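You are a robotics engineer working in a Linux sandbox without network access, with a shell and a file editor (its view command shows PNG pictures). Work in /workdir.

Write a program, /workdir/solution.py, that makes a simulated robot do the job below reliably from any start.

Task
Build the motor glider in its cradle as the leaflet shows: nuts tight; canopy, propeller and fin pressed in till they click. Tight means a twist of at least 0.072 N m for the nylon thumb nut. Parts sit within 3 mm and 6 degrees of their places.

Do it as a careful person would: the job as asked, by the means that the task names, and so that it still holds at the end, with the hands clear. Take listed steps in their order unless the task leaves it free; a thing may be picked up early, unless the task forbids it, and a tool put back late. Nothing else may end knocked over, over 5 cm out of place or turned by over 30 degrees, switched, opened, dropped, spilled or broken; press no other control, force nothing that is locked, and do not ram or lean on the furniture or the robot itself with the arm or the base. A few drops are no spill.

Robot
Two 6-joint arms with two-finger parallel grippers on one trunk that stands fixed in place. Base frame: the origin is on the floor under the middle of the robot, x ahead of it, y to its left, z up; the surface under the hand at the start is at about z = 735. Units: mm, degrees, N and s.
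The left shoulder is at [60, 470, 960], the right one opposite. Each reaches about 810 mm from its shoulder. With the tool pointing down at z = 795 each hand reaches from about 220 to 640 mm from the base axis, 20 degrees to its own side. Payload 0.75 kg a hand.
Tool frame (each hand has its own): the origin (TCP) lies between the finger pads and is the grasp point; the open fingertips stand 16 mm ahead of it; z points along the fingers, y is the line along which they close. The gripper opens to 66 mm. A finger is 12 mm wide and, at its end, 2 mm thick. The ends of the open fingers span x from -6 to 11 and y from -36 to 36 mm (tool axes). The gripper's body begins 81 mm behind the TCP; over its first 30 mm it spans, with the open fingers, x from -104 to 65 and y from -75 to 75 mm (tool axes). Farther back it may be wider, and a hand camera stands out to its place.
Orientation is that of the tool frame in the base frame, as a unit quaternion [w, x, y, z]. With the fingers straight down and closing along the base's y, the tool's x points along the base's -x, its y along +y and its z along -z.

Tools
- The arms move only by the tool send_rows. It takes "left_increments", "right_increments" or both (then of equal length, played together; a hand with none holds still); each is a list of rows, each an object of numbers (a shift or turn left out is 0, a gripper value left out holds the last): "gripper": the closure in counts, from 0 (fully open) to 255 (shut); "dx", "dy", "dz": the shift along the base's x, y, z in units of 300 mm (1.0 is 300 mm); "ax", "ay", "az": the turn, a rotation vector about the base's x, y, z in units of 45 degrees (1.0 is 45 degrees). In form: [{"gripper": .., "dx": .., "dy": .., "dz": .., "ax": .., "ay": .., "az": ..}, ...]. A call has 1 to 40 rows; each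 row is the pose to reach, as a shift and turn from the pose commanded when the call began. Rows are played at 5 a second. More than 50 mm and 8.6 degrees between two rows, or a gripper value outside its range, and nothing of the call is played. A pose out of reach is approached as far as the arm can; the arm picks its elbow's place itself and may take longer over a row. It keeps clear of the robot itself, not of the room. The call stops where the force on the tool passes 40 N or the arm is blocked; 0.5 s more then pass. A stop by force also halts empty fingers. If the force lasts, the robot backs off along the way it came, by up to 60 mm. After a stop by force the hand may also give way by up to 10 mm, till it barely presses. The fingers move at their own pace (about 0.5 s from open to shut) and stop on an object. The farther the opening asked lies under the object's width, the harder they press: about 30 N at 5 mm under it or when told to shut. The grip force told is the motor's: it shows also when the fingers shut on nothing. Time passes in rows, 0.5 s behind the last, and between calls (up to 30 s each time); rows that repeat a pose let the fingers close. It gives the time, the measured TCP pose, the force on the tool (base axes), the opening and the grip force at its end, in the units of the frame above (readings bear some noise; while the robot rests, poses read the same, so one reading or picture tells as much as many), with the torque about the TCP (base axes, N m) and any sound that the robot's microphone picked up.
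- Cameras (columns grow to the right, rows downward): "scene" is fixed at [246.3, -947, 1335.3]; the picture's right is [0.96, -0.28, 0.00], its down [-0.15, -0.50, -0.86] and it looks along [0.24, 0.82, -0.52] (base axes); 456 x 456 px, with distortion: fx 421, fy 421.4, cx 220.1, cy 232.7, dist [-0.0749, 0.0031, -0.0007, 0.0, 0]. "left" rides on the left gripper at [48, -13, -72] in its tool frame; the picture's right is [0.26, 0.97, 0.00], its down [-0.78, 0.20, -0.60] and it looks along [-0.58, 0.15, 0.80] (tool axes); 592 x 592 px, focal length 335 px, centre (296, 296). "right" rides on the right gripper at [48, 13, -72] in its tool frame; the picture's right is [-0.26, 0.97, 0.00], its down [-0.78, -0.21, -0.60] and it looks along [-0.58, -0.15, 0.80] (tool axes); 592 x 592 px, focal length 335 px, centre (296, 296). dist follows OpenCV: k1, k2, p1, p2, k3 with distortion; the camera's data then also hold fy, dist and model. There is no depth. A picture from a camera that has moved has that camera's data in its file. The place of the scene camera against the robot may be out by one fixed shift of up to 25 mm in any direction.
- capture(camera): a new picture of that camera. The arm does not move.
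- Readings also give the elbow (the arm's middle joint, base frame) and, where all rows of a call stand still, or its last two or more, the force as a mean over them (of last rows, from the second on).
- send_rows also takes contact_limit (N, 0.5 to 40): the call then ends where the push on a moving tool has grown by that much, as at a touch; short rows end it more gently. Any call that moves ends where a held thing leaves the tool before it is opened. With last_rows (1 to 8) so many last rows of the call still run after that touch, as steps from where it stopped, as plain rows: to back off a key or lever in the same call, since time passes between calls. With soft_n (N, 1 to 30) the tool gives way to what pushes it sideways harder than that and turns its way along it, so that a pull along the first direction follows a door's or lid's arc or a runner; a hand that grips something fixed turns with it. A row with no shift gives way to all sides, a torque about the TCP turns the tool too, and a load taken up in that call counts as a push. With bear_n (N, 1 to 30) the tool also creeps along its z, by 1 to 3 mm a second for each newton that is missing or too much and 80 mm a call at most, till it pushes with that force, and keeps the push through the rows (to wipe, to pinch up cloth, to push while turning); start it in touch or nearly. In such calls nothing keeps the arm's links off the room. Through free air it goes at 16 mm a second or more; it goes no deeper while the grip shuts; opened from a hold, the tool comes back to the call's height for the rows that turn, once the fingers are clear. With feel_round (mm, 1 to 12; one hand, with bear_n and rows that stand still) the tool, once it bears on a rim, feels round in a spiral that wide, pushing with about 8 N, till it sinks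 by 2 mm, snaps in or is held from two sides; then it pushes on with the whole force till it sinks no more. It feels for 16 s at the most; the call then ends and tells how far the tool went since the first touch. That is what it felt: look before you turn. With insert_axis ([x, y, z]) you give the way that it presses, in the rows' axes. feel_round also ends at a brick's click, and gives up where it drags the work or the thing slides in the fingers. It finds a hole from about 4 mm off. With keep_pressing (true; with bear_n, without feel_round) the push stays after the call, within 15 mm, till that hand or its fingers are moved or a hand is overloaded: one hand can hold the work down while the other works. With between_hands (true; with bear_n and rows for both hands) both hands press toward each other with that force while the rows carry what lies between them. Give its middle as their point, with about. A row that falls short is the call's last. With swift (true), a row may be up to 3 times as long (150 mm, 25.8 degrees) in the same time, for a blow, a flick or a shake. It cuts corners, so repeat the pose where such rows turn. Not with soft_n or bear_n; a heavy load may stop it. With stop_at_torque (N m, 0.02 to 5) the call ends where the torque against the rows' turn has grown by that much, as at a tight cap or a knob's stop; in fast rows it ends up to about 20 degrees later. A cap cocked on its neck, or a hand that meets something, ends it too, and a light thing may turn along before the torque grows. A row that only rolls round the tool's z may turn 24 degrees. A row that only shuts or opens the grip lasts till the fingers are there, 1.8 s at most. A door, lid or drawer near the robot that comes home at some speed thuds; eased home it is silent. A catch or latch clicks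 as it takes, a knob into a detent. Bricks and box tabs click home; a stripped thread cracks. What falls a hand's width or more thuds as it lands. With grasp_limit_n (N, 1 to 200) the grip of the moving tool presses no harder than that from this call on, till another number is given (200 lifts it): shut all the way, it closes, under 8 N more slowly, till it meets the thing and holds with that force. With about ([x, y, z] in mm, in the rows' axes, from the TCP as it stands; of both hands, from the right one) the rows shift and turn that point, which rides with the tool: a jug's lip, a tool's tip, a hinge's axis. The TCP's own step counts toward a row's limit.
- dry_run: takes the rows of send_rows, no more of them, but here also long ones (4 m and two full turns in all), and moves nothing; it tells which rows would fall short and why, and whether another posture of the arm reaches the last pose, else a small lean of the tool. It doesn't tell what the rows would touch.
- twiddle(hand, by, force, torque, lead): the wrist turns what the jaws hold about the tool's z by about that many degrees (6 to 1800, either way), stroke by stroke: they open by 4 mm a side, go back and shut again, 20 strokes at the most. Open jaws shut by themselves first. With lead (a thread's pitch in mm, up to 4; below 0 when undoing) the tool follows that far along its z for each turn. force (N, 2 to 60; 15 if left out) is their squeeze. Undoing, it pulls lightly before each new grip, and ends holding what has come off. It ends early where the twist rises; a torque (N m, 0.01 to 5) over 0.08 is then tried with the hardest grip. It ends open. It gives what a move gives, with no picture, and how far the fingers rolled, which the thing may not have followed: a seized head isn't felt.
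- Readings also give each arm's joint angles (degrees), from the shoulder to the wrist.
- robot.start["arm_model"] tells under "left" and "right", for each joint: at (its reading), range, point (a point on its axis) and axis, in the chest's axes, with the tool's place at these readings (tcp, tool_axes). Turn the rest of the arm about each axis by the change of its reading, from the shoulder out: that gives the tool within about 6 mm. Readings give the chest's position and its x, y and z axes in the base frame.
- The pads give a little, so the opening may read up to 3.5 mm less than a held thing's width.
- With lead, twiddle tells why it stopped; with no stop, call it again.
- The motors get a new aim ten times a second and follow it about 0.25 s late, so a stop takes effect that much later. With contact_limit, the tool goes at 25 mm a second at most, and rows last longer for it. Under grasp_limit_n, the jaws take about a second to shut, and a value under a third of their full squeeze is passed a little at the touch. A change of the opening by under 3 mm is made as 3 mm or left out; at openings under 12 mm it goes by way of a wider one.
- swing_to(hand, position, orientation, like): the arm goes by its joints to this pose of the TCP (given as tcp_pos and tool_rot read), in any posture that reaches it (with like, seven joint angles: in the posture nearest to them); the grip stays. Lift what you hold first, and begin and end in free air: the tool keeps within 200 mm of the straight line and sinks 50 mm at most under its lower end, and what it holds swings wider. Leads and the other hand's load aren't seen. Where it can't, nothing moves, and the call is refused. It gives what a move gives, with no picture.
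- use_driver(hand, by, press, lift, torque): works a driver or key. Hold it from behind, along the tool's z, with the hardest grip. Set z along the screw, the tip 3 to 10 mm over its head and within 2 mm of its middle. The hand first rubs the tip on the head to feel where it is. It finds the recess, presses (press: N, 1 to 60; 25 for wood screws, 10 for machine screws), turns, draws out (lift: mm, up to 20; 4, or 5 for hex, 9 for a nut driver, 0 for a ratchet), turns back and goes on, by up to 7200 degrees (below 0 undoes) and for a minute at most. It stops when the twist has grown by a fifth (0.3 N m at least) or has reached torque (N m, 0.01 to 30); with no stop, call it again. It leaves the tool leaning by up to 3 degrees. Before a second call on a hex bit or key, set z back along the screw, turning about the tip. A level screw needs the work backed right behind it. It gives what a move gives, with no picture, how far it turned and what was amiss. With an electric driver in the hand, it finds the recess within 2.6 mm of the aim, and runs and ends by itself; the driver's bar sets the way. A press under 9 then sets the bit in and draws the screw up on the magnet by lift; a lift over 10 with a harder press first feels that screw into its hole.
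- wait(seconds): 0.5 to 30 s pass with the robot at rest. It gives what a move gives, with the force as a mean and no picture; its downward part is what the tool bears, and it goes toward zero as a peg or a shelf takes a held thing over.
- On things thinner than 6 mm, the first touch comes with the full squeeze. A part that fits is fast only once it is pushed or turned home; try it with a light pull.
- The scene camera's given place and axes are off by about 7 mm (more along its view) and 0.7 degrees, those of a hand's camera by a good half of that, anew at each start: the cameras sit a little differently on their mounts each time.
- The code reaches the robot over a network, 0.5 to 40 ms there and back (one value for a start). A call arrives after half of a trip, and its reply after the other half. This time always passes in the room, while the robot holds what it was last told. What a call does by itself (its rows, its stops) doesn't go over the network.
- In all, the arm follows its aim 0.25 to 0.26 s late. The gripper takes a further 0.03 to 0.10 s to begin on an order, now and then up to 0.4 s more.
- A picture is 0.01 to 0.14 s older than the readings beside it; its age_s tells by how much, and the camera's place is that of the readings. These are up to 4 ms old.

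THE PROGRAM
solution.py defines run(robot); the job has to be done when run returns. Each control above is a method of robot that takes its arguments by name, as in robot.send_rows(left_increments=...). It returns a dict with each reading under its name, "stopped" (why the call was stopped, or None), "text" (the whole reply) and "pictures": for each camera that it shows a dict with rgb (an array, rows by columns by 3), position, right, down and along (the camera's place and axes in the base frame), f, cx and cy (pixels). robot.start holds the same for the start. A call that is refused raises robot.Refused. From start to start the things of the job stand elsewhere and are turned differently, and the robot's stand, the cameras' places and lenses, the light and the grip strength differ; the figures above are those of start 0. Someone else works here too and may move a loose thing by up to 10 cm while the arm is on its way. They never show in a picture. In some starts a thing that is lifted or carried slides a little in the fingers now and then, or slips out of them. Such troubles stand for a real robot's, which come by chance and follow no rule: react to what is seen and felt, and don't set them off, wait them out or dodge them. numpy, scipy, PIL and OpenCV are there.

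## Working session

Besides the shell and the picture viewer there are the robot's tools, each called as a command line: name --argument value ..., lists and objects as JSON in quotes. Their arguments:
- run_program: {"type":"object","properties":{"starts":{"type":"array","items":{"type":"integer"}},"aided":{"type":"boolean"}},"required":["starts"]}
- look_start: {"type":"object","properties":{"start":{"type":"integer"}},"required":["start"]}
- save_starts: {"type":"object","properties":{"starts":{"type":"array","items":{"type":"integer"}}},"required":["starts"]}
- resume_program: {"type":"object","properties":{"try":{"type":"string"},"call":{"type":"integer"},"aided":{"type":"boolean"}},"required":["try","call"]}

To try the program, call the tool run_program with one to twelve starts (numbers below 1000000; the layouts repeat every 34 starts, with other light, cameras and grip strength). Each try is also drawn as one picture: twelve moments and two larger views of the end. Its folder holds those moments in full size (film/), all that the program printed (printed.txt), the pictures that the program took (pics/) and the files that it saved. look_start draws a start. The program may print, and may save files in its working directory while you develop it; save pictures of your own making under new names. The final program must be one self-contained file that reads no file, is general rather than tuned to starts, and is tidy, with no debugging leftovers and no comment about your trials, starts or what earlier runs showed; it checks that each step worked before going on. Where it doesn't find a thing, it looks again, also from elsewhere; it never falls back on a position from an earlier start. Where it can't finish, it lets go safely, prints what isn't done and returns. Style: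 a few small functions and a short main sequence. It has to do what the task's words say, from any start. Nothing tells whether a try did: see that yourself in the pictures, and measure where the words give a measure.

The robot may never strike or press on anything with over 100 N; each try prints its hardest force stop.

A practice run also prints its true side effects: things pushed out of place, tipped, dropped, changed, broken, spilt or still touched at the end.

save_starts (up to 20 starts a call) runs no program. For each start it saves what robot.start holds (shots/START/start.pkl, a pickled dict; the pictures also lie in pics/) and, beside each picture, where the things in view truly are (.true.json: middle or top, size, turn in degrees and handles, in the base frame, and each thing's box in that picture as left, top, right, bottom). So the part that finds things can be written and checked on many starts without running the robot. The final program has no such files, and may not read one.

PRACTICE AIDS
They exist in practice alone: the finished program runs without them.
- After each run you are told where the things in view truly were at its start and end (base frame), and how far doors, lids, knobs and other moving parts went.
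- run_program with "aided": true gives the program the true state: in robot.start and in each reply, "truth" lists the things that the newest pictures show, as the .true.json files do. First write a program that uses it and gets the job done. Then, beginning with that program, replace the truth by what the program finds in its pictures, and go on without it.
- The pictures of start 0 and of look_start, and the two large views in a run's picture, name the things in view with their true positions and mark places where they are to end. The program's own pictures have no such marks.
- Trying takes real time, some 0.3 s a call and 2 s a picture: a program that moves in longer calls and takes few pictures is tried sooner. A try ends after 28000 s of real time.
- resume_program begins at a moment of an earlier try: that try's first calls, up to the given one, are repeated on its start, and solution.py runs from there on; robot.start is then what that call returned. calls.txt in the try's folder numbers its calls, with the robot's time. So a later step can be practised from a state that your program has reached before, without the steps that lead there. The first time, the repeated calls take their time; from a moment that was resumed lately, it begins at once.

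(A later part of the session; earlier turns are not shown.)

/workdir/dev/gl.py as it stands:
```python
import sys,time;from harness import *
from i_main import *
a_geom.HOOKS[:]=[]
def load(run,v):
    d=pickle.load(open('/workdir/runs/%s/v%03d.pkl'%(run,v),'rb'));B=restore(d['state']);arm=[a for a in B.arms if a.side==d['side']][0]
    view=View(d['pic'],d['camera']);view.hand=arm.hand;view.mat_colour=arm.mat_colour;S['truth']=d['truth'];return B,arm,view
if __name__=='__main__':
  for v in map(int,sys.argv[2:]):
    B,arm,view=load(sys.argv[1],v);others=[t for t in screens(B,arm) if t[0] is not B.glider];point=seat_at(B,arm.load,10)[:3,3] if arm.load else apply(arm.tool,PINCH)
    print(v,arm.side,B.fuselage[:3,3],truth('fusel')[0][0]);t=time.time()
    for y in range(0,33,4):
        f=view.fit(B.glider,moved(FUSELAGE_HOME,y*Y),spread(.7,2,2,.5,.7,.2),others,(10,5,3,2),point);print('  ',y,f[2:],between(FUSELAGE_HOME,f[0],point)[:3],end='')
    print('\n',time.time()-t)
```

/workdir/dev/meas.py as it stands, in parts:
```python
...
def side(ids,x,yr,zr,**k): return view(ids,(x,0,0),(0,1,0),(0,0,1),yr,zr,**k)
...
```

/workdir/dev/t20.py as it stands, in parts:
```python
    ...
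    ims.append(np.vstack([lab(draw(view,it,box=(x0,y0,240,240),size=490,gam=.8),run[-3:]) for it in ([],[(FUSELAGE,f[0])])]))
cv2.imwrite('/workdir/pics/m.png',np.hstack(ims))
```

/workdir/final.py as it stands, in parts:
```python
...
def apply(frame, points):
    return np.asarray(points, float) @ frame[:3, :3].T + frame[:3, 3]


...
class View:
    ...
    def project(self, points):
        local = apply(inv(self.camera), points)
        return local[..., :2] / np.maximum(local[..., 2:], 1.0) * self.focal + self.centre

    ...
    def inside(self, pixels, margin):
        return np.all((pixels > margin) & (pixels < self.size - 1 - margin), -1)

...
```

run_program --starts '[300,301,302,303,304,305,306,307,308,309,310,311]' --aided false

```text
start 300: the program ran to its end; ended at 1424 s after 577 calls; force stops 0; side effects: none; picture: runs/059_start300/film.png
truly, at the start (base frame, mm): slim battery middle [437.0, 316.0, 757.0], turned -131.0 degrees; glider receiver middle [623.0, 295.0, 757.0], turned -96.0 degrees; tail servo middle [510.0, -198.0, 760.0], turned 75.0 degrees; tail servo middle [421.0, -413.0, 760.0], turned 25.0 degrees; glider wing middle [440.0, -20.0, 769.0], turned 0.0 degrees; glider tailplane middle [575.0, -304.0, 759.0], turned -90.0 degrees; glider canopy middle [601.0, 220.0, 759.0], turned 44.0 degrees; nylon thumb nut middle [597.0, -490.0, 742.0], turned 5.0 degrees; glider fin middle [655.0, -408.0, 789.0], turned -90.0 degrees; glider propeller middle [557.0, 361.0, 768.0], turned -180.0 degrees; glider fuselage middle [570.0, -24.0, 815.0], turned -90.0 degrees; blue project board middle [555.0, -20.0, 771.0], turned -90.0 degrees
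truly, at the end (base frame, mm): tail servo middle [571.0, -81.0, 814.0], turned -89.0 degrees; tail servo middle [571.0, -49.0, 814.0], turned -89.0 degrees; glider wing middle [568.0, 19.0, 837.0], turned -89.0 degrees; glider tailplane middle [574.0, -186.0, 813.0], turned -89.0 degrees; glider canopy middle [567.0, 112.0, 823.0], turned 91.0 degrees; nylon thumb nut middle [570.0, -5.0, 842.0], turned 53.0 degrees; nylon thumb nut middle [568.0, 39.0, 842.0], turned -61.0 degrees; glider fin middle [574.0, -189.0, 842.0], turned -89.0 degrees; glider propeller middle [565.0, 200.0, 803.0], turned -179.0 degrees; carbon arm middle [299.0, 684.0, 952.0], turned 3.0 degrees; racing drone middle [508.0, 781.0, 963.0], turned -2.0 degrees; drone prop middle [163.0, 718.0, 953.0], turned 8.0 degrees
The glider is built.

start 301: the program ran to its end; ended at 2301 s after 900 calls; force stops 0; side effects: gl nut1 is still touched; picture: runs/059_start301/film.png
truly, at the start (base frame, mm): slim battery middle [485.0, 222.0, 757.0], turned -170.0 degrees; glider receiver middle [575.0, 91.0, 757.0], turned -135.0 degrees; tail servo middle [454.0, -166.0, 760.0], turned 76.0 degrees; tail servo middle [383.0, -374.0, 760.0], turned 142.0 degrees; glider wing middle [390.0, -70.0, 769.0], turned 0.0 degrees; glider tailplane middle [525.0, -354.0, 759.0], turned -90.0 degrees; glider canopy middle [546.0, 394.0, 753.0], turned -150.0 degrees; nylon thumb nut middle [652.0, 341.0, 753.0], turned -37.0 degrees; glider fin middle [605.0, -458.0, 789.0], turned -90.0 degrees; glider propeller middle [507.0, 311.0, 768.0], turned -180.0 degrees; glider fuselage middle [520.0, -74.0, 815.0], turned -90.0 degrees; blue project board middle [505.0, -70.0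, 771.0], turned -90.0 degrees
truly, at the end (base frame, mm): slim battery middle [411.0, 68.0, 811.0], turned -89.0 degrees; tail servo middle [415.0, -138.0, 814.0], turned -88.0 degrees; tail servo middle [415.0, -107.0, 814.0], turned -89.0 degrees; glider wing middle [413.0, -39.0, 837.0], turned -89.0 degrees; glider tailplane middle [417.0, -243.0, 813.0], turned -89.0 degrees; glider canopy middle [411.0, 55.0, 823.0], turned 92.0 degrees; nylon thumb nut middle [546.0, 347.0, 753.0], turned -36.0 degrees; nylon thumb nut middle [476.0, -134.0, 885.0], turned 7.0 degrees; glider fin middle [417.0, -246.0, 842.0], turned -89.0 degrees; glider propeller middle [410.0, 143.0, 803.0], turned -179.0 degrees; glider fuselage middle [414.0, -71.0, 815.0], turned -89.0 degrees; blue project board middle [399.0, -67.0, 771.0], turned -89.0 degrees; carbon arm middle [249.0, 634.0, 952.0], turned 3.0 degrees
install: not found: canopy
install: the canopy cannot be reached
install: not found: canopy
install: not found: canopy
install: not found: canopy
STOPPED by the practice limit

start 302: the program ran to its end; ended at 1271 s after 526 calls; force stops 0; side effects: none; picture: runs/059_start302/film.png
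truly, at the start (base frame, mm): slim battery middle [386.0, 250.0, 757.0], turned -109.0 degrees; glider receiver middle [586.0, 457.0, 746.0], turned -83.0 degrees; tail servo middle [412.0, -409.0, 760.0], turned -139.0 degrees; tail servo middle [458.0, -88.0, 760.0], turned -142.0 degrees; glider wing middle [390.0, -20.0, 769.0], turned 0.0 degrees; glider tailplane middle [525.0, -304.0, 759.0], turned -90.0 degrees; glider canopy middle [543.0, 276.0, 759.0], turned -27.0 degrees; nylon thumb nut middle [677.0, 391.0, 753.0], turned 83.0 degrees; glider fin middle [605.0, -408.0, 789.0], turned -90.0 degrees; glider propeller middle [507.0, 361.0, 768.0], turned -180.0 degrees; glider fuselage middle [520.0, -24.0, 815.0], turned -90.0 degrees; blue project board middle [505.0, -20.0, 771.0], turned -90.0 degrees
truly, at the end (base frame, mm): tail servo middle [523.0, -56.0, 814.0], turned -89.0 degrees; tail servo middle [524.0, -88.0, 814.0], turned -89.0 degrees; glider wing middle [522.0, 11.0, 837.0], turned -89.0 degrees; glider tailplane middle [526.0, -192.0, 813.0], turned -89.0 degrees; glider canopy middle [521.0, 106.0, 823.0], turned -88.0 degrees; nylon thumb nut middle [522.0, 33.0, 842.0], turned 121.0 degrees; nylon thumb nut middle [523.0, -11.0, 842.0], turned 172.0 degrees; glider fin middle [526.0, -196.0, 842.0], turned -89.0 degrees; glider propeller middle [519.0, 194.0, 803.0], turned -179.0 degrees; carbon arm middle [249.0, 684.0, 952.0], turned 3.0 degrees; racing drone middle [458.0, 781.0, 963.0], turned -2.0 degrees; drone prop middle [646.0, 709.0, 953.0], turned -7.0 degrees
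install: the hand does not get there
install: the hand does not get there
The glider is built.

start 303: the program ran to its end; ended at 2026 s after 856 calls; force stops 0; side effects: none; picture: runs/059_start303/film.png
truly, at the start (base frame, mm): slim battery middle [364.0, 37.0, 757.0], turned -110.0 degrees; glider receiver middle [724.0, 363.0, 757.0], turned 67.0 degrees; tail servo middle [489.0, -358.0, 760.0], turned -8.0 degrees; tail servo middle [537.0, -427.0, 760.0], turned -3.0 degrees; glider wing middle [440.0, -20.0, 769.0], turned 0.0 degrees; glider tailplane middle [575.0, -304.0, 759.0], turned -90.0 degrees; glider canopy middle [626.0, 225.0, 759.0], turned 111.0 degrees; glider fin middle [655.0, -408.0, 789.0], turned -90.0 degrees; glider propeller middle [557.0, 361.0, 768.0], turned -180.0 degrees; glider fuselage middle [570.0, -24.0, 815.0], turned -90.0 degrees; blue project board middle [555.0, -20.0, 771.0], turned -90.0 degrees
truly, at the end (base frame, mm): tail servo middle [575.0, -89.0, 814.0], turned -88.0 degrees; tail servo middle [574.0, -57.0, 814.0], turned -88.0 degrees; glider wing middle [571.0, 11.0, 837.0], turned -88.0 degrees; glider tailplane middle [578.0, -193.0, 813.0], turned -88.0 degrees; glider canopy middle [569.0, 105.0, 823.0], turned -88.0 degrees; nylon thumb nut middle [571.0, 32.0, 842.0], turned 87.0 degrees; nylon thumb nut middle [572.0, -12.0, 842.0], turned -89.0 degrees; glider fin middle [577.0, -197.0, 842.0], turned -88.0 degrees; glider propeller middle [566.0, 193.0, 803.0], turned -178.0 degrees; carbon arm middle [299.0, 684.0, 952.0], turned 3.0 degrees; racing drone middle [508.0, 781.0, 963.0], turned -2.0 degrees; drone prop middle [696.0, 709.0, 953.0], turned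 -7.0 degrees
install: the receiver is not where it was
install: the nut is not seen in its seat
install: the nut is not on its stud
install: the nut is not seen in its seat
install: the nut is not on its stud
The glider is built.

start 304: the program ran to its end; ended at 1456 s after 597 calls; force stops 0; side effects: none; picture: runs/059_start304/film.png
truly, at the start (base frame, mm): slim battery middle [452.0, 465.0, 757.0], turned 138.0 degrees; glider receiver middle [687.0, 518.0, 757.0], turned 2.0 degrees; tail servo middle [405.0, -283.0, 760.0], turned -105.0 degrees; tail servo middle [480.0, -287.0, 760.0], turned 0.0 degrees; glider wing middle [440.0, 80.0, 769.0], turned 0.0 degrees; glider tailplane middle [575.0, -204.0, 759.0], turned -90.0 degrees; glider canopy middle [595.0, 367.0, 759.0], turned 113.0 degrees; nylon thumb nut middle [662.0, 59.0, 753.0], turned 39.0 degrees; glider fin middle [655.0, -308.0, 789.0], turned -90.0 degrees; glider propeller middle [557.0, 461.0, 768.0], turned -180.0 degrees; glider fuselage middle [570.0, 76.0, 815.0], turned -90.0 degrees; blue project board middle [555.0, 80.0, 771.0], turned -90.0 degrees
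truly, at the end (base frame, mm): tail servo middle [571.0, 3.0, 814.0], turned -92.0 degrees; tail servo middle [572.0, 35.0, 814.0], turned -94.0 degrees; glider wing middle [576.0, 103.0, 837.0], turned -93.0 degrees; glider tailplane middle [566.0, -101.0, 813.0], turned -93.0 degrees; glider canopy middle [580.0, 197.0, 823.0], turned 87.0 degrees; nylon thumb nut middle [574.0, 80.0, 842.0], turned 111.0 degrees; nylon thumb nut middle [577.0, 124.0, 842.0], turned -28.0 degrees; glider fin middle [565.0, -105.0, 842.0], turned -94.0 degrees; glider propeller middle [585.0, 284.0, 803.0], turned 177.0 degrees
The glider is built.

start 305: the program ran to its end; ended at 1592 s after 669 calls; force stops 0; side effects: none; picture: runs/059_start305/film.png
truly, at the start (base frame, mm): slim battery middle [476.0, 246.0, 757.0], turned -32.0 degrees; tail servo middle [474.0, -468.0, 760.0], turned 152.0 degrees; tail servo middle [440.0, -331.0, 760.0], turned -164.0 degrees; glider wing middle [440.0, -20.0, 769.0], turned 0.0 degrees; glider tailplane middle [575.0, -304.0, 759.0], turned -90.0 degrees; glider canopy middle [677.0, 398.0, 759.0], turned 90.0 degrees; nylon thumb nut middle [648.0, 187.0, 753.0], turned 85.0 degrees; glider fin middle [655.0, -408.0, 789.0], turned -90.0 degrees; glider propeller middle [557.0, 361.0, 768.0], turned -180.0 degrees; glider fuselage middle [570.0, -24.0, 815.0], turned -90.0 degrees; blue project board middle [555.0, -20.0, 771.0], turned -90.0 degrees
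truly, at the end (base frame, mm): tail servo middle [578.0, -89.0, 814.0], turned -90.0 degrees; tail servo middle [578.0, -57.0, 814.0], turned -89.0 degrees; glider wing middle [576.0, 10.0, 837.0], turned -89.0 degrees; glider tailplane middle [578.0, -194.0, 813.0], turned -90.0 degrees; glider canopy middle [576.0, 104.0, 824.0], turned -90.0 degrees; nylon thumb nut middle [577.0, -13.0, 842.0], turned 120.0 degrees; nylon thumb nut middle [577.0, 31.0, 842.0], turned -141.0 degrees; glider fin middle [578.0, -197.0, 842.0], turned -89.0 degrees; glider propeller middle [575.0, 192.0, 803.0], turned -180.0 degrees; carbon arm middle [299.0, 684.0, 952.0], turned 3.0 degrees; racing drone middle [508.0, 781.0, 963.0], turned -2.0 degrees
install: stopped in row 4 (left hand): the held thing left the tool; the commanded pose is now the measured one
install: the receiver needs another grip
install: the receiver is not where it was
The glider is built.

start 306: the program ran to its end; ended at 1884 s after 771 calls; force stops 0; side effects: none; picture: runs/059_start306/film.png
truly, at the start (base frame, mm): slim battery middle [461.0, 189.0, 757.0], turned 68.0 degrees; glider receiver middle [589.0, 348.0, 757.0], turned 80.0 degrees; tail servo middle [394.0, -507.0, 760.0], turned 123.0 degrees; tail servo middle [346.0, -396.0, 760.0], turned 98.0 degrees; glider wing middle [340.0, -70.0, 769.0], turned 0.0 degrees; glider tailplane middle [475.0, -354.0, 759.0], turned -90.0 degrees; glider canopy middle [532.0, -7.0, 759.0], turned -123.0 degrees; nylon thumb nut middle [557.0, -115.0, 753.0], turned -164.0 degrees; glider fin middle [555.0, -458.0, 789.0], turned -90.0 degrees; glider propeller middle [457.0, 311.0, 768.0], turned -180.0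 degrees; glider fuselage middle [470.0, -74.0, 815.0], turned -90.0 degrees; blue project board middle [455.0, -70.0, 771.0], turned -90.0 degrees
truly, at the end (base frame, mm): tail servo middle [470.0, -137.0, 814.0], turned -90.0 degrees; tail servo middle [470.0, -105.0, 814.0], turned -90.0 degrees; glider wing middle [469.0, -37.0, 837.0], turned -90.0 degrees; glider tailplane middle [469.0, -242.0, 813.0], turned -91.0 degrees; glider canopy middle [471.0, 57.0, 823.0], turned -90.0 degrees; nylon thumb nut middle [470.0, -60.0, 842.0], turned -3.0 degrees; nylon thumb nut middle [470.0, -16.0, 842.0], turned -135.0 degrees; glider fin middle [468.0, -245.0, 842.0], turned -91.0 degrees; glider propeller middle [471.0, 145.0, 803.0], turned 180.0 degrees; carbon arm middle [199.0, 634.0, 952.0], turned 3.0 degrees; drone prop middle [596.0, 659.0, 953.0], turned -7.0 degrees; racing drone middle [408.0, 731.0, 963.0], turned -2.0 degrees; drone prop middle [710.0, 664.0, 953.0], turned 1.0 degrees
install: stopped in row 5 (right hand): the held thing left the tool; the commanded pose is now the measured one
install: the canopy needs another grip
install: the canopy does not sit right
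The glider is built.

start 307: the program ran to its end; ended at 1332 s after 525 calls; force stops 0; side effects: none; picture: runs/059_start307/film.png
truly, at the start (base frame, mm): slim battery middle [521.0, 176.0, 757.0], turned 65.0 degrees; glider receiver middle [714.0, 311.0, 745.0], turned 149.0 degrees; tail servo middle [319.0, -157.0, 760.0], turned 113.0 degrees; tail servo middle [471.0, -497.0, 760.0], turned 147.0 degrees; glider wing middle [390.0, -70.0, 769.0], turned 0.0 degrees; glider tailplane middle [525.0, -354.0, 759.0], turned -90.0 degrees; glider canopy middle [615.0, 215.0, 759.0], turned -90.0 degrees; glider fin middle [605.0, -458.0, 789.0], turned -90.0 degrees; glider propeller middle [507.0, 311.0, 768.0], turned -180.0 degrees; glider fuselage middle [520.0, -74.0, 815.0], turned -90.0 degrees; blue project board middle [505.0, -70.0, 771.0], turned -90.0 degrees
truly, at the end (base frame, mm): tail servo middle [522.0, -138.0, 814.0], turned -89.0 degrees; tail servo middle [522.0, -106.0, 814.0], turned -89.0 degrees; glider wing middle [521.0, -39.0, 837.0], turned -90.0 degrees; glider tailplane middle [523.0, -243.0, 813.0], turned -90.0 degrees; glider canopy middle [521.0, 55.0, 823.0], turned -90.0 degrees; nylon thumb nut middle [521.0, -18.0, 842.0], turned 112.0 degrees; nylon thumb nut middle [522.0, -62.0, 842.0], turned 106.0 degrees; glider fin middle [522.0, -247.0, 842.0], turned -91.0 degrees; glider propeller middle [521.0, 143.0, 803.0], turned -180.0 degrees; carbon arm middle [249.0, 634.0, 952.0], turned 3.0 degrees
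install: the receiver was missed
The glider is built.

start 308: the program ran to its end; ended at 1708 s after 728 calls; force stops 0; side effects: none; picture: runs/059_start308/film.png
truly, at the start (base frame, mm): slim battery middle [465.0, 162.0, 757.0], turned -52.0 degrees; glider receiver middle [597.0, 331.0, 757.0], turned -3.0 degrees; tail servo middle [318.0, -300.0, 760.0], turned 7.0 degrees; tail servo middle [492.0, -206.0, 760.0], turned 156.0 degrees; glider wing middle [390.0, -70.0, 769.0], turned 0.0 degrees; glider tailplane middle [525.0, -354.0, 759.0], turned -90.0 degrees; glider canopy middle [571.0, 193.0, 759.0], turned 167.0 degrees; nylon thumb nut middle [553.0, 369.0, 753.0], turned 5.0 degrees; nylon thumb nut middle [576.0, -409.0, 753.0], turned 80.0 degrees; glider fin middle [605.0, -458.0, 789.0], turned -90.0 degrees; glider propeller middle [507.0, 311.0, 768.0], turned -180.0 degrees; glider fuselage middle [520.0, -74.0, 815.0], turned -90.0 degrees; blue project board middle [505.0, -70.0, 771.0], turned -90.0 degrees
truly, at the end (base frame, mm): tail servo middle [526.0, -105.0, 814.0], turned -90.0 degrees; tail servo middle [526.0, -138.0, 814.0], turned -90.0 degrees; glider wing middle [525.0, -37.0, 837.0], turned -89.0 degrees; glider tailplane middle [526.0, -242.0, 813.0], turned -90.0 degrees; glider canopy middle [524.0, 57.0, 823.0], turned -89.0 degrees; nylon thumb nut middle [525.0, -60.0, 842.0], turned 59.0 degrees; nylon thumb nut middle [525.0, -16.0, 842.0], turned 9.0 degrees; glider fin middle [526.0, -245.0, 842.0], turned -90.0 degrees; glider propeller middle [523.0, 145.0, 803.0], turned -180.0 degrees; racing drone middle [458.0, 731.0, 963.0], turned -2.0 degrees; drone prop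 middle [646.0, 659.0, 953.0], turned -7.0 degrees; drone prop middle [760.0, 664.0, 953.0], turned 1.0 degrees
install: stopped in row 13 (right hand): the held thing left the tool; the commanded pose is now the measured one
install: the tailplane does not come free
install: the tailplane does not sit right
install: the tailplane does not come free
install: the tailplane does not sit right
install: the tailplane does not come free
install: the tailplane does not sit right
install: the tailplane does not come free
install: the tailplane does not sit right
The glider is built.

start 309: the program ran to its end; ended at 1656 s after 695 calls; force stops 0; side effects: none; picture: runs/059_start309/film.png
truly, at the start (base frame, mm): slim battery middle [534.0, 296.0, 757.0], turned -26.0 degrees; glider receiver middle [701.0, 365.0, 757.0], turned 109.0 degrees; tail servo middle [535.0, -372.0, 760.0], turned -40.0 degrees; tail servo middle [522.0, -201.0, 760.0], turned 33.0 degrees; glider wing middle [440.0, -20.0, 769.0], turned 0.0 degrees; glider tailplane middle [575.0, -304.0, 759.0], turned -90.0 degrees; glider canopy middle [594.0, 207.0, 759.0], turned -170.0 degrees; nylon thumb nut middle [636.0, 384.0, 753.0], turned 153.0 degrees; glider fin middle [655.0, -408.0, 789.0], turned -90.0 degrees; glider propeller middle [557.0, 361.0, 768.0], turned -180.0 degrees; glider fuselage middle [570.0, -24.0, 815.0], turned -90.0 degrees; blue project board middle [555.0, -20.0, 771.0], turned -90.0 degrees
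truly, at the end (base frame, mm): tail servo middle [572.0, -84.0, 814.0], turned -87.0 degrees; tail servo middle [571.0, -52.0, 814.0], turned -88.0 degrees; glider wing middle [568.0, 15.0, 837.0], turned -88.0 degrees; glider tailplane middle [576.0, -188.0, 813.0], turned -88.0 degrees; glider canopy middle [565.0, 109.0, 823.0], turned -89.0 degrees; nylon thumb nut middle [569.0, -7.0, 842.0], turned -12.0 degrees; nylon thumb nut middle [568.0, 37.0, 842.0], turned 8.0 degrees; glider fin middle [576.0, -192.0, 842.0], turned -88.0 degrees; glider propeller middle [562.0, 197.0, 803.0], turned -178.0 degrees; carbon arm middle [299.0, 684.0, 952.0], turned 3.0 degrees; racing drone middle [508.0, 781.0, 963.0], turned -2.0 degrees
install: the hand does not get there
install: the nut is not seen in its seat
The glider is built.

start 310: the program ran to its end; ended at 2303 s after 1004 calls; force stops 0; side effects: none; picture: runs/059_start310/film.png
truly, at the start (base frame, mm): slim battery middle [452.0, 332.0, 757.0], turned -142.0 degrees; glider receiver middle [658.0, 428.0, 757.0], turned -88.0 degrees; tail servo middle [454.0, -312.0, 760.0], turned -64.0 degrees; tail servo middle [533.0, -208.0, 760.0], turned -56.0 degrees; glider wing middle [440.0, -20.0, 769.0], turned 0.0 degrees; glider tailplane middle [575.0, -304.0, 759.0], turned -90.0 degrees; glider canopy middle [625.0, 221.0, 759.0], turned -19.0 degrees; nylon thumb nut middle [764.0, 352.0, 741.0], turned 150.0 degrees; glider fin middle [655.0, -408.0, 789.0], turned -90.0 degrees; glider propeller middle [557.0, 361.0, 768.0], turned -180.0 degrees; glider fuselage middle [570.0, -24.0, 815.0], turned -90.0 degrees; blue project board middle [555.0, -20.0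, 771.0], turned -90.0 degrees
truly, at the end (base frame, mm): tail servo middle [427.0, -41.0, 814.0], turned -90.0 degrees; tail servo middle [427.0, -73.0, 814.0], turned -90.0 degrees; glider wing middle [428.0, 26.0, 837.0], turned -90.0 degrees; glider tailplane middle [426.0, -178.0, 813.0], turned -91.0 degrees; glider canopy middle [429.0, 120.0, 823.0], turned -90.0 degrees; nylon thumb nut middle [797.0, 304.0, 741.0], turned 148.0 degrees; nylon thumb nut middle [428.0, 47.0, 842.0], turned 36.0 degrees; glider fin middle [426.0, -182.0, 842.0], turned -91.0 degrees; glider propeller middle [429.0, 208.0, 803.0], turned 180.0 degrees; glider fuselage middle [428.0, -6.0, 815.0], turned -90.0 degrees; blue project board middle [413.0, -5.0, 771.0], turned -90.0 degrees; carbon arm middle [299.0, 684.0, 952.0], turned 3.0 degrees; racing drone middle [508.0, 781.0, 963.0], turned -2.0 degrees
keep_in_reach: the nut is not where it was
keep_in_reach: the nut cannot be reached
keep_in_reach: not found: nut
install: stopped in row 1 (right hand): the held thing left the tool; the commanded pose is now the measured one
install: the nut cannot be reached
install: the nut cannot be reached
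install: the nut cannot be reached
install: the nut cannot be reached
install: not found: nut
install: not found: nut
STOPPED by the practice limit

start 311: the program ran to its end; ended at 1445 s after 627 calls; force stops 0; side effects: none; picture: runs/059_start311/film.png
truly, at the start (base frame, mm): slim battery middle [544.0, 440.0, 753.0], turned 118.0 degrees; glider receiver middle [746.0, 358.0, 757.0], turned -102.0 degrees; tail servo middle [530.0, -357.0, 760.0], turned -171.0 degrees; tail servo middle [425.0, -465.0, 760.0], turned 89.0 degrees; glider wing middle [440.0, -20.0, 769.0], turned 0.0 degrees; glider tailplane middle [575.0, -304.0, 759.0], turned -90.0 degrees; glider canopy middle [606.0, 279.0, 759.0], turned 92.0 degrees; nylon thumb nut middle [608.0, 175.0, 753.0], turned 88.0 degrees; nylon thumb nut middle [625.0, -150.0, 753.0], turned 38.0 degrees; glider fin middle [655.0, -408.0, 789.0], turned -90.0 degrees; glider propeller middle [557.0, 361.0, 768.0], turned -180.0 degrees; glider fuselage middle [570.0, -24.0, 815.0], turned -90.0 degrees; blue project board middle [555.0, -20.0, 771.0], turned -90.0 degrees
truly, at the end (base frame, mm): tail servo middle [573.0, -52.0, 814.0], turned -89.0 degrees; tail servo middle [574.0, -84.0, 814.0], turned -88.0 degrees; glider wing middle [571.0, 15.0, 837.0], turned -88.0 degrees; glider tailplane middle [577.0, -188.0, 813.0], turned -89.0 degrees; glider canopy middle [567.0, 109.0, 823.0], turned -88.0 degrees; nylon thumb nut middle [572.0, -7.0, 842.0], turned 114.0 degrees; nylon thumb nut middle [571.0, 37.0, 842.0], turned -125.0 degrees; glider fin middle [577.0, -192.0, 842.0], turned -90.0 degrees; glider propeller middle [566.0, 198.0, 803.0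], turned -178.0 degrees; carbon arm middle [299.0, 684.0, 952.0], turned 3.0 degrees; racing drone middle [508.0, 781.0, 963.0], turned -2.0 degrees
install: the battery was missed
install: the battery was missed
The glider is built.
```

```bash
cd /workdir; grep -n -E 'TROUBLE|CHECKPOINT|thud|left the|PLAN|spotted|hunted| board ' runs/059_start301/log.txt | cut -c1-170 | head -60
```

```text
35:37 72s v10 board [array([430.53, -69.51, 748.45]), array([430.21, -64.21, 748.53])] [np.float64(0.6911515712070364), np.float64(1.4540424357204549)]
36:37 72s v10 CHECKPOINT pulled 37
114:41 80s v12 spotted servo 1.56 [-116.8 -303.45 12.85] [ 0. -0. 1.]
154:44 92s v13 spotted servo 1.54 [-47.22 -95.02 12.84] [ 0. -0. 1.]
168:46 97s v14 spotted nut 1.50 [ 60.76 -181.34 6. ] [-0. 0. 1.]
297:57 130s v19 spotted battery 1.62 [-15.18 292.47 10.02] [-0. 0. 1.]
401:65 161s v22 spotted receiver 1.62 [ 74.37 161.45 9.99] [ 0. -0. 1.]
418:67 167s v23 spotted nut 1.59 [151.82 410.99 6. ] [0. 0. 1.]
671:121 328s v48 hunted canopy 0.88 [27.29 74.75 17.95] [ 0.92 0.03 -0.4 ]
672:121 328s v48 CHECKPOINT found 121
675:123 335s v49 PLAN battery left 23 True 0.10 0.02 [ 15.74 136.09 53.98]
697:138 362s v54 CHECKPOINT over0 138
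707:145 370s v56 CHECKPOINT done0 145
708:145 370s v56 PLAN receiver left 21 True 4.99 5.02 [15.67 96. 54.16]
730:160 398s v61 CHECKPOINT over1 160
740:167 407s v63 CHECKPOINT done1 167
741:167 407s v63 PLAN servo right 61 True 5.04 4.84 [ 15.37 -38.38 54.07]
763:183 441s v68 CHECKPOINT over2 183
774:191 453s v70 CHECKPOINT done2 191
775:191 453s v70 PLAN servo right 62 True 0.04 0.14 [ 15.4 -71.35 53.97]
799:209 492s v75 CHECKPOINT over3 209
809:216 500s v77 CHECKPOINT done3 216
815:223 521s v78 !! stopped in row 28 (right hand): the held thing left the tool; the commanded pose is now the measured one {}
821:230 537s v80 board [array([399.79, -68.42, 748.42]), array([400.38, -63.15, 747.19])] [np.float64(0.8740959657964724), np.float64(1.455429720886641)]
1220:318 780s v120 TROUBLE install not found: canopy
1635:396 1006s v157 hunted canopy 0.90 [16.63 70.15 22.36] [0.53 0.09 0.84]
1636:396 1006s v157 TROUBLE install the canopy cannot be reached
2053:490 1302s v199 TROUBLE install not found: canopy
2429:578 1543s v240 TROUBLE install not found: canopy
2779:665 1774s v281 TROUBLE install not found: canopy
3041:730 1960s v308 hunted canopy 0.84 [137.52 446.3 6.95] [-0.2 0.02 0.98]
3042:730 1960s v308 PLAN canopy left 20 True 12.16 5.00 [ 15.63 122.66 64.03]
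3065:747 1998s v313 CHECKPOINT over4 747
3075:755 2008s v314 CHECKPOINT done4 755
3076:755 2008s v314 PLAN nut right 55 True 0.01 0.00 [ -40. -390. 0.]
3093:776 2055s v318 PLAN propeller left 16 True 17.19 15.32 [ 15.67 200.19 54.99]
3119:798 2100s v324 CHECKPOINT over5 798
3131:810 2116s v325 CHECKPOINT done5 810
3132:810 2116s v325 PLAN tailplane right 6 True 0.00 0.00 [ 15. -176. 68.]
3156:828 2155s v330 CHECKPOINT over6 828
3165:837 2181s v331 CHECKPOINT done6 837
3166:837 2181s v331 PLAN fin right 22 True 0.00 0.04 [ 14.67 -176.85 52.98]
3190:854 2219s v336 CHECKPOINT over7 854
3201:863 2231s v337 CHECKPOINT done7 863
3202:863 2231s v337 PLAN wing right 4 True 0.00 0.46 [15.17 26.98 81.39]
3225:879 2264s v342 CHECKPOINT over8 879
3239:889 2277s v345 CHECKPOINT done8 889
3240:889 2277s v345 PLAN nut right 53 True 5.00 5.02 [15.17 49.44 89.14]
```

```bash
cd /workdir; grep -n -E 'TROUBLE|CHECKPOINT (done|found|pulled)|thud|left the|PLAN nut|spotted nut|hunted| board |measure nut' runs/059_start310/log.txt | cut -c1-170 | head -70
```

```text
30:29 54s v8 !! stopped in row 25 (right hand): the held thing left the tool; the commanded pose is now the measured one {}
36:36 69s v10 board [array([465.14, -22.15, 748.58]), array([466.1 , -12.72, 747.24])] [np.float64(-0.1457033804002398), np.float64(0.4125167879437203)]
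42:44 91s v11 !! stopped in row 20 (right hand): the held thing left the tool; the commanded pose is now the measured one {}
50:55 111s v15 board [array([459.06, -19.73, 749.57]), array([459.21, -11.43, 747.1 ])] [np.float64(-0.19410114642939888), np.float64(0.3321208118878968)]
51:55 111s v15 CHECKPOINT pulled 55
221:62 132s v18 spotted nut 1.53 [ 70.05 -61.24 6. ] [-0. -0. 1.]
447:90 214s v31 spotted nut 1.28 [311.72 363.01 -6. ] [-0. -0. 1.]
448:90 214s v31 CHECKPOINT found 90
485:117 262s v39 CHECKPOINT done0 117
521:142 308s v46 CHECKPOINT done1 142
553:164 345s v53 CHECKPOINT done2 164
587:188 395s v60 CHECKPOINT done3 188
622:215 447s v66 CHECKPOINT done4 215
623:215 447s v66 PLAN nut right 66 True 29.99 30.00 [-130. -360. 0.]
625:218 458s v67 measure nut [(30, 32), (30, 32)] [-0.1 0.09 0. -0. 0.01 -0.39]
631:223 473s v68 measure nut [(35, 49), (37, 49)] [0.07 0.08 0. 0.01 0.01 0.44]
641:238 503s v70 PLAN nut left 34 True 50.00 50.00 [125. 300. 0.]
643:240 508s v71 measure nut [(0, 46), (0, 46)] [0. 0. 0. 0. 0. 0.]
644:240 508s v71 TROUBLE keep_in_reach the nut is not where it was
896:321 702s v108 spotted nut 1.18 [344.21 314.41 -6. ] [-0. -0. 1.]
901:328 723s v109 !! stopped in row 21 (right hand): the held thing left the tool; the commanded pose is now the measured one {}
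911:343 750s v115 board [array([446.94, -18.07, 749.68]), array([446.04, -8.06, 745.88])] [np.float64(-0.31357528296232473), np.float64(0.4784952595032835)]
917:350 770s v116 !! stopped in row 20 (right hand): the held thing left the tool; the commanded pose is now the measured one {}
923:357 785s v118 board [array([438.36, -16.14, 749.67]), array([439.15, -6.17, 745.78])] [np.float64(-0.7420347341603113), np.float64(0.02472012205466933)]
934:373 827s v121 board [array([418.27, -13.06, 749.53]), array([418.96, -3.93, 745.84])] [np.float64(-0.5738515408056524), np.float64(0.08790786422194073)]
1166:451 1011s v156 spotted nut 1.24 [382.48 308.59 -6. ] [-0. 0. 1.]
1167:451 1011s v156 TROUBLE keep_in_reach the nut cannot be reached
1446:539 1230s v196 TROUBLE keep_in_reach not found: nut
1485:573 1298s v203 CHECKPOINT done5 573
1511:592 1336s v208 !! stopped in row 1 (right hand): the held thing left the tool; the commanded pose is now the measured one {}
1512:592 1336s v208 TROUBLE install stopped in row 1 (right hand): the held thing left the tool; the commanded pose is now the measured one
1559:602 1357s v211 hunted tailplane 1.32 [ 15.85 -175.83 66.65] [-0. 0.01 1. ]
1560:602 1357s v211 CHECKPOINT done6 602
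1591:623 1399s v217 CHECKPOINT done7 623
1628:648 1444s v225 CHECKPOINT done8 648
1629:648 1444s v225 PLAN nut right 62 True 20.00 20.02 [14.43 49.42 89.08]
1631:650 1450s v226 measure nut [(17, 33), (21, 33)] [ 5.47 -0.69 0. -0.01 -0. 0.34]
1635:653 1456s v227 measure nut [(42, 56), (42, 56)] [-0.14 0.03 0. 0.02 0. -1.12]
1716:739 1722s v237 CHECKPOINT done9 739
1746:749 1740s v242 spotted nut 1.27 [381.69 308.66 -4.33] [-0.14 -0.99 0. ]
1747:749 1740s v242 TROUBLE install the nut cannot be reached
1795:768 1774s v251 spotted nut 1.17 [381.59 309.4 -4.33] [ 0.96 -0.28 0. ]
1796:768 1774s v251 TROUBLE install the nut cannot be reached
1868:806 1847s v268 spotted nut 1.19 [383.62 308.44 -6. ] [-0. -0. 1.]
1869:806 1847s v268 TROUBLE install the nut cannot be reached
1918:819 1871s v274 spotted nut 1.15 [381.22 309.45 -4.33] [-0.14 -0.99 0. ]
1919:819 1871s v274 TROUBLE install the nut cannot be reached
2171:906 2073s v315 TROUBLE install not found: nut
2452:999 2291s v357 TROUBLE install not found: nut
```

```bash
cd /workdir; grep -n -E 'canopy' runs/059_start301/log.txt | grep -E 'hint|hunt |try' | awk -F'[][]' '{print}' | awk '{ if ($0 ~ /4[3-5][0-9]\.[0-9]* +[-0-9.]+ *\]/) print }' | cut -c1-150 | head -50; grep -E 'hint canopy' runs/059_start301/log.txt | head -30 | cut -c1-140
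```

```text
282:57 130s v19 try canopy [114.47 441.68 12.65] [-0. 0. 1.] 0.81 0.31 11 25 1 13
283:57 130s v19 try canopy [114.11 441.53 12.65] [ 0. -0. 1.] 0.81 0.30 12 26 6 12
285:57 130s v19 try canopy [106.22 434.63 12.42] [ 0.08 0.03 -1. ] 0.83 0.26 13 25 1 9
286:57 130s v19 try canopy [100.52 433.43 12.42] [ 0.08 0.03 -1. ] 0.86 0.26 11 27 0 10
287:57 130s v19 hint canopy 0.86 [112.91 443.93 12.65] [ 0. -0. 1.] False
374:65 161s v22 try canopy [106.04 441.96 12.65] [0. 0. 1.] 0.79 0.41 16 36 18 117
375:65 161s v22 try canopy [108.25 441.16 12.65] [0. 0. 1.] 0.89 0.39 16 36 31 115
376:65 161s v22 try canopy [111.65 440.96 12.65] [ 0. -0. 1.] 0.86 0.40 18 37 31 112
387:65 161s v22 hint canopy 0.79 [109.07 446.45 12.67] [0. 0. 1.] False
430:70 177s v24 hunt canopy 0.79 0.55 2 False [108.93 451.52 6.04] [-0.21 0.16 0.96]
431:70 177s v24 hunt canopy 0.79 0.55 2 False [108.9 451.55 6.16] [-0.22 0.16 0.96]
432:70 177s v24 hunt canopy 0.78 0.55 2 False [108.91 451.5 6.23] [-0.22 0.16 0.96]
433:70 177s v24 hunt canopy 0.78 0.55 2 False [108.92 451.54 6.16] [-0.22 0.16 0.96]
434:70 177s v24 hunt canopy 0.78 0.55 2 False [108.93 451.48 6.04] [-0.21 0.16 0.96]
435:70 177s v24 hunt canopy 0.79 0.56 2 False [108.92 451.53 6.18] [-0.22 0.16 0.96]
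459:77 202s v27 try canopy [109.47 438.98 12.65] [0. 0. 1.] 0.78 0.94 21 36 23 291
460:77 202s v27 try canopy [110.25 438.42 12.65] [ 0. -0. 1.] 0.77 0.93 16 38 25 294
466:77 202s v27 hint canopy 0.71 [108.7 431.55 12.6 ] [0. 0. 1.] False
493:83 219s v30 try canopy [105.65 441.22 12.65] [0. 0. 1.] 0.79 0.96 26 42 17 339
494:83 219s v30 try canopy [104.56 439.94 12.65] [0. 0. 1.] 0.75 0.96 18 43 38 341
495:83 219s v30 hint canopy 0.71 [106. 438.1 12.64] [0. 0. 1.] False
503:86 227s v31 try canopy [110.37 442.93 12.65] [-0. 0. 1.] 0.86 1.00 46 89 78 423
504:86 227s v31 try canopy [105.83 439.22 19.17] [ 0.96 0.01 -0.28] 0.80 1.00 39 94 50 409
505:86 227s v31 try canopy [104.17 439.38 19.17] [-0.96 0.01 -0.28] 0.81 1.00 40 91 51 401
506:86 227s v31 try canopy [105.82 433.67 12.42] [ 0.08 0.03 -1. ] 0.82 1.00 41 96 33 409
507:86 227s v31 try canopy [104.29 439.94 19.17] [ 0.96 0.01 -0.28] 0.75 1.00 39 94 75 412
508:86 227s v31 hint canopy 0.71 [108.32 444.64 12.67] [-0. 0. 1.] False
523:90 238s v33 try canopy [113.7 435.4 12.65] [0. 0. 1.] 0.73 0.92 18 36 41 431
524:90 238s v33 try canopy [114.39 435.31 12.65] [ 0. -0. 1.] 0.73 0.92 19 37 48 426
525:90 238s v33 hint canopy 0.70 [113.37 434.88 12.64] [ 0. -0. 1.] False
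540:94 250s v35 try canopy [108.87 447.1 12.65] [-0. 0. 1.] 0.91 1.00 54 115 96 431
541:94 250s v35 try canopy [110.85 446.91 12.65] [0. 0. 1.] 0.91 1.00 52 116 105 427
542:94 250s v35 try canopy [112.39 444.24 19.17] [-0.96 0.01 -0.28] 0.91 0.99 74 110 132 393
543:94 250s v35 try canopy [113.97 444.13 19.17] [ 0.96 0.01 -0.28] 0.93 1.00 90 111 113 405
544:94 250s v35 try canopy [110.86 448.59 12.65] [0. 0. 1.] 0.91 1.00 55 116 129 427
545:94 250s v35 try canopy [109.06 448.22 12.65] [-0. 0. 1.] 0.92 1.00 59 115 194 430
546:94 250s v35 try canopy [113.02 445.89 19.17] [ 0.96 0.01 -0.28] 0.93 1.00 89 111 112 405
547:94 250s v35 try canopy [111.9 445.76 19.17] [-0.96 0.01 -0.28] 0.92 1.00 64 112 110 393
548:94 250s v35 hint canopy 0.96 [108.44 448.04 12.64] [-0. 0. 1.] False
623:113 304s v44 try canopy [ 99.79 447.68 12.65] [0. 0. 1.] 0.87 1.00 38 57 290 728
624:113 304s v44 try canopy [ 98.58 450.66 11.24] [ 0.59 -0.04 0.81] 0.88 1.00 31 57 128 740
625:113 304s v44 try canopy [ 95.93 447.64 12.65] [0. 0. 1.] 0.87 1.00 35 57 284 769
626:113 304s v44 try canopy [ 97.55 451.56 12.42] [ 0.41 -0.09 0.91] 0.92 1.00 40 54 165 749
627:113 304s v44 try canopy [ 93.72 450.85 11.24] [-0.61 0.02 0.79] 0.84 1.00 23 57 136 740
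628:113 304s v44 try canopy [ 94.16 450.67 12.44] [-0.39 0.09 0.92] 0.91 1.00 40 54 184 755
629:113 304s v44 try canopy [ 98.78 448.86 12.65] [ 0. -0. 1.] 0.87 1.00 31 56 264 771
630:113 304s v44 try canopy [ 80.66 441.49 12.42] [ 0.08 0.03 -1. ] 0.86 1.00 26 60 86 778
634:113 304s v44 hint canopy 0.89 [104.81 448.25 12.66] [0. 0. 1.] False
827:236 552s v82 try canopy [127.93 435.78 12.65] [ 0. -0. 1.] 0.79 0.98 20 34 0 0
828:236 552s v82 try canopy [128.59 438.65 12.65] [-0. -0. 1.] 0.78 0.98 16 32 0 0
49 106s v15 hint canopy 0.92 [ 31.9 -66.48 12.65] [-0. 0. 1.] False
57 130s v19 hint canopy 0.86 [112.91 443.93 12.65] [ 0. -0. 1.] False
59 136s v20 hint canopy 0.68 [-97.34 88.38 12.65] [-0. -0. 1.] False
65 161s v22 hint canopy 0.79 [109.07 446.45 12.67] [0. 0. 1.] False
70 177s v24 hint canopy 0.59 [135.53 470.16 7.16] [ 0.96 0.01 -0.28] False
70 177s v24 hint canopy 1.11 [-107.78 167.76 12.65] [-0. 0. 1.] False
70 177s v24 hint canopy 0.55 [41.13 64.53 19.17] [-0.96 0.01 -0.28] False
72 185s v25 hint canopy 1.01 [25.87 65.7 12.66] [ 0. -0. 1.] False
77 202s v27 hint canopy 0.71 [108.7 431.55 12.6 ] [0. 0. 1.] False
77 202s v27 hint canopy 1.10 [-105.4 -150.7 12.66] [0. 0. 1.] False
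77 202s v27 hint canopy 0.58 [ 22.69 -140.36 19.17] [-0.96 0.01 -0.28] False
77 202s v27 hint canopy 0.60 [ 17.7 -117.72 12.65] [0. 0. 1.] False
79 208s v28 hint canopy 0.66 [15.43 89.61 12.42] [ 0.08 0.03 -1. ] False
83 219s v30 hint canopy 0.71 [106. 438.1 12.64] [0. 0. 1.] False
86 227s v31 hint canopy 0.71 [108.32 444.64 12.67] [-0. 0. 1.] False
90 238s v33 hint canopy 0.70 [113.37 434.88 12.64] [ 0. -0. 1.] False
94 250s v35 hint canopy 0.96 [108.44 448.04 12.64] [-0. 0. 1.] False
104 279s v40 hint canopy 0.98 [24.83 84.5 12.66] [0. 0. 1.] False
109 292s v42 hint canopy 0.98 [25.28 62.87 12.67] [0. 0. 1.] False
113 304s v44 hint canopy 0.89 [104.81 448.25 12.66] [0. 0. 1.] False
113 304s v44 hint canopy 0.64 [-126.56 201.3 12.43] [ 0.08 0.03 -1. ] False
113 304s v44 hint canopy 0.71 [15.74 52.49 12.42] [ 0.08 0.03 -1. ] False
233 544s v81 hint canopy 1.01 [-96.27 110.49 12.66] [ 0. -0. 1.] False
236 552s v82 hint canopy 1.10 [127.24 433.78 12.64] [ 0. -0. 1.] False
236 552s v82 hint canopy 1.18 [24.01 83.95 12.65] [ 0. -0. 1.] False
245 574s v86 hint canopy 1.26 [-107.37 195.31 12.66] [-0. -0. 1.] False
245 574s v86 hint canopy 0.97 [-108.29 189.16 12.65] [-0. 0. 1.] False
245 574s v86 hint canopy 0.96 [22.19 59.62 12.65] [-0. 0. 1.] False
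245 574s v86 hint canopy 0.50 [ 12.82 192.68 19.16] [ 0.96 0.01 -0.28] False
249 587s v88 hint canopy 0.72 [131.16 431.59 12.61] [0. 0. 1.] False
```

```bash
cd /workdir/dev; cat > t24.py <<'EOF'
from gl import *
run='059_start301';P=np.array([137.5,446.3,7]);out=[]
for v in range(11,121):
    B,arm,view=load(run,v);px=view.project(P)
    if view.inside(px,10) and apply(inv(view.camera),P)[2]>20: out.append((v,arm.side[0],int(norm(P-view.camera[:3,3])),px.astype(int).tolist()))
print(out)
ims=[]
for v,s,d,px in sorted(out,key=lambda o:o[2])[:12]:
    B,arm,view=load(run,v);rgb=pickle.load(open('/workdir/runs/%s/v%03d.pkl'%(run,v),'rb'))['pic']['rgb'];x,y=np.clip(np.array(px)-100,0,392)
    im=cv2.resize(np.ascontiguousarray(rgb[y:y+200,x:x+200,::-1]),(370,370));cv2.putText(im,'%d %d'%(v,d),(4,16),0,.6,(0,255,0),2);ims.append(im)
ims+=[0*ims[0]]*(-len(ims)%4)
cv2.imwrite('/workdir/pics/m.png',np.vstack([np.hstack(ims[i:i+4]) for i in range(0,len(ims),4)]))
EOF
python t24.py
```

```text
[(16, 'l', 300, [510, 420]), (20, 'l', 280, [491, 278]), (23, 'l', 171, [208, 366]), (24, 'l', 225, [285, 249]), (25, 'l', 450, [578, 423]), (27, 'r', 692, [348, 547]), (30, 'r', 636, [396, 564]), (31, 'l', 332, [500, 209]), (33, 'r', 664, [397, 455]), (34, 'l', 440, [515, 372]), (35, 'l', 276, [447, 171]), (38, 'l', 365, [262, 502]), (44, 'l', 442, [530, 294]), (48, 'l', 437, [516, 442]), (50, 'l', 314, [387, 427]), (51, 'l', 291, [401, 484]), (52, 'l', 286, [406, 509]), (53, 'l', 425, [115, 422]), (54, 'l', 415, [94, 459]), (55, 'l', 410, [87, 471]), (56, 'l', 416, [93, 446]), (57, 'l', 390, [381, 473]), (58, 'l', 372, [390, 508]), (59, 'l', 352, [406, 578]), (60, 'l', 463, [109, 463]), (61, 'l', 443, [82, 506]), (62, 'l', 438, [68, 520]), (63, 'l', 443, [74, 501]), (80, 'r', 767, [570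, 558]), (82, 'r', 695, [421, 576]), (84, 'l', 245, [263, 304]), (87, 'l', 436, [531, 427]), (88, 'r', 567, [174, 478]), (89, 'l', 401, [558, 297]), (91, 'r', 689, [360, 547]), (92, 'l', 342, [261, 459]), (93, 'r', 707, [390, 431]), (97, 'l', 316, [500, 169]), (101, 'l', 285, [296, 320]), (104, 'l', 413, [512, 423]), (112, 'l', 422, [202, 446]), (113, 'l', 503, [494, 425]), (118, 'l', 280, [305, 189])]
```

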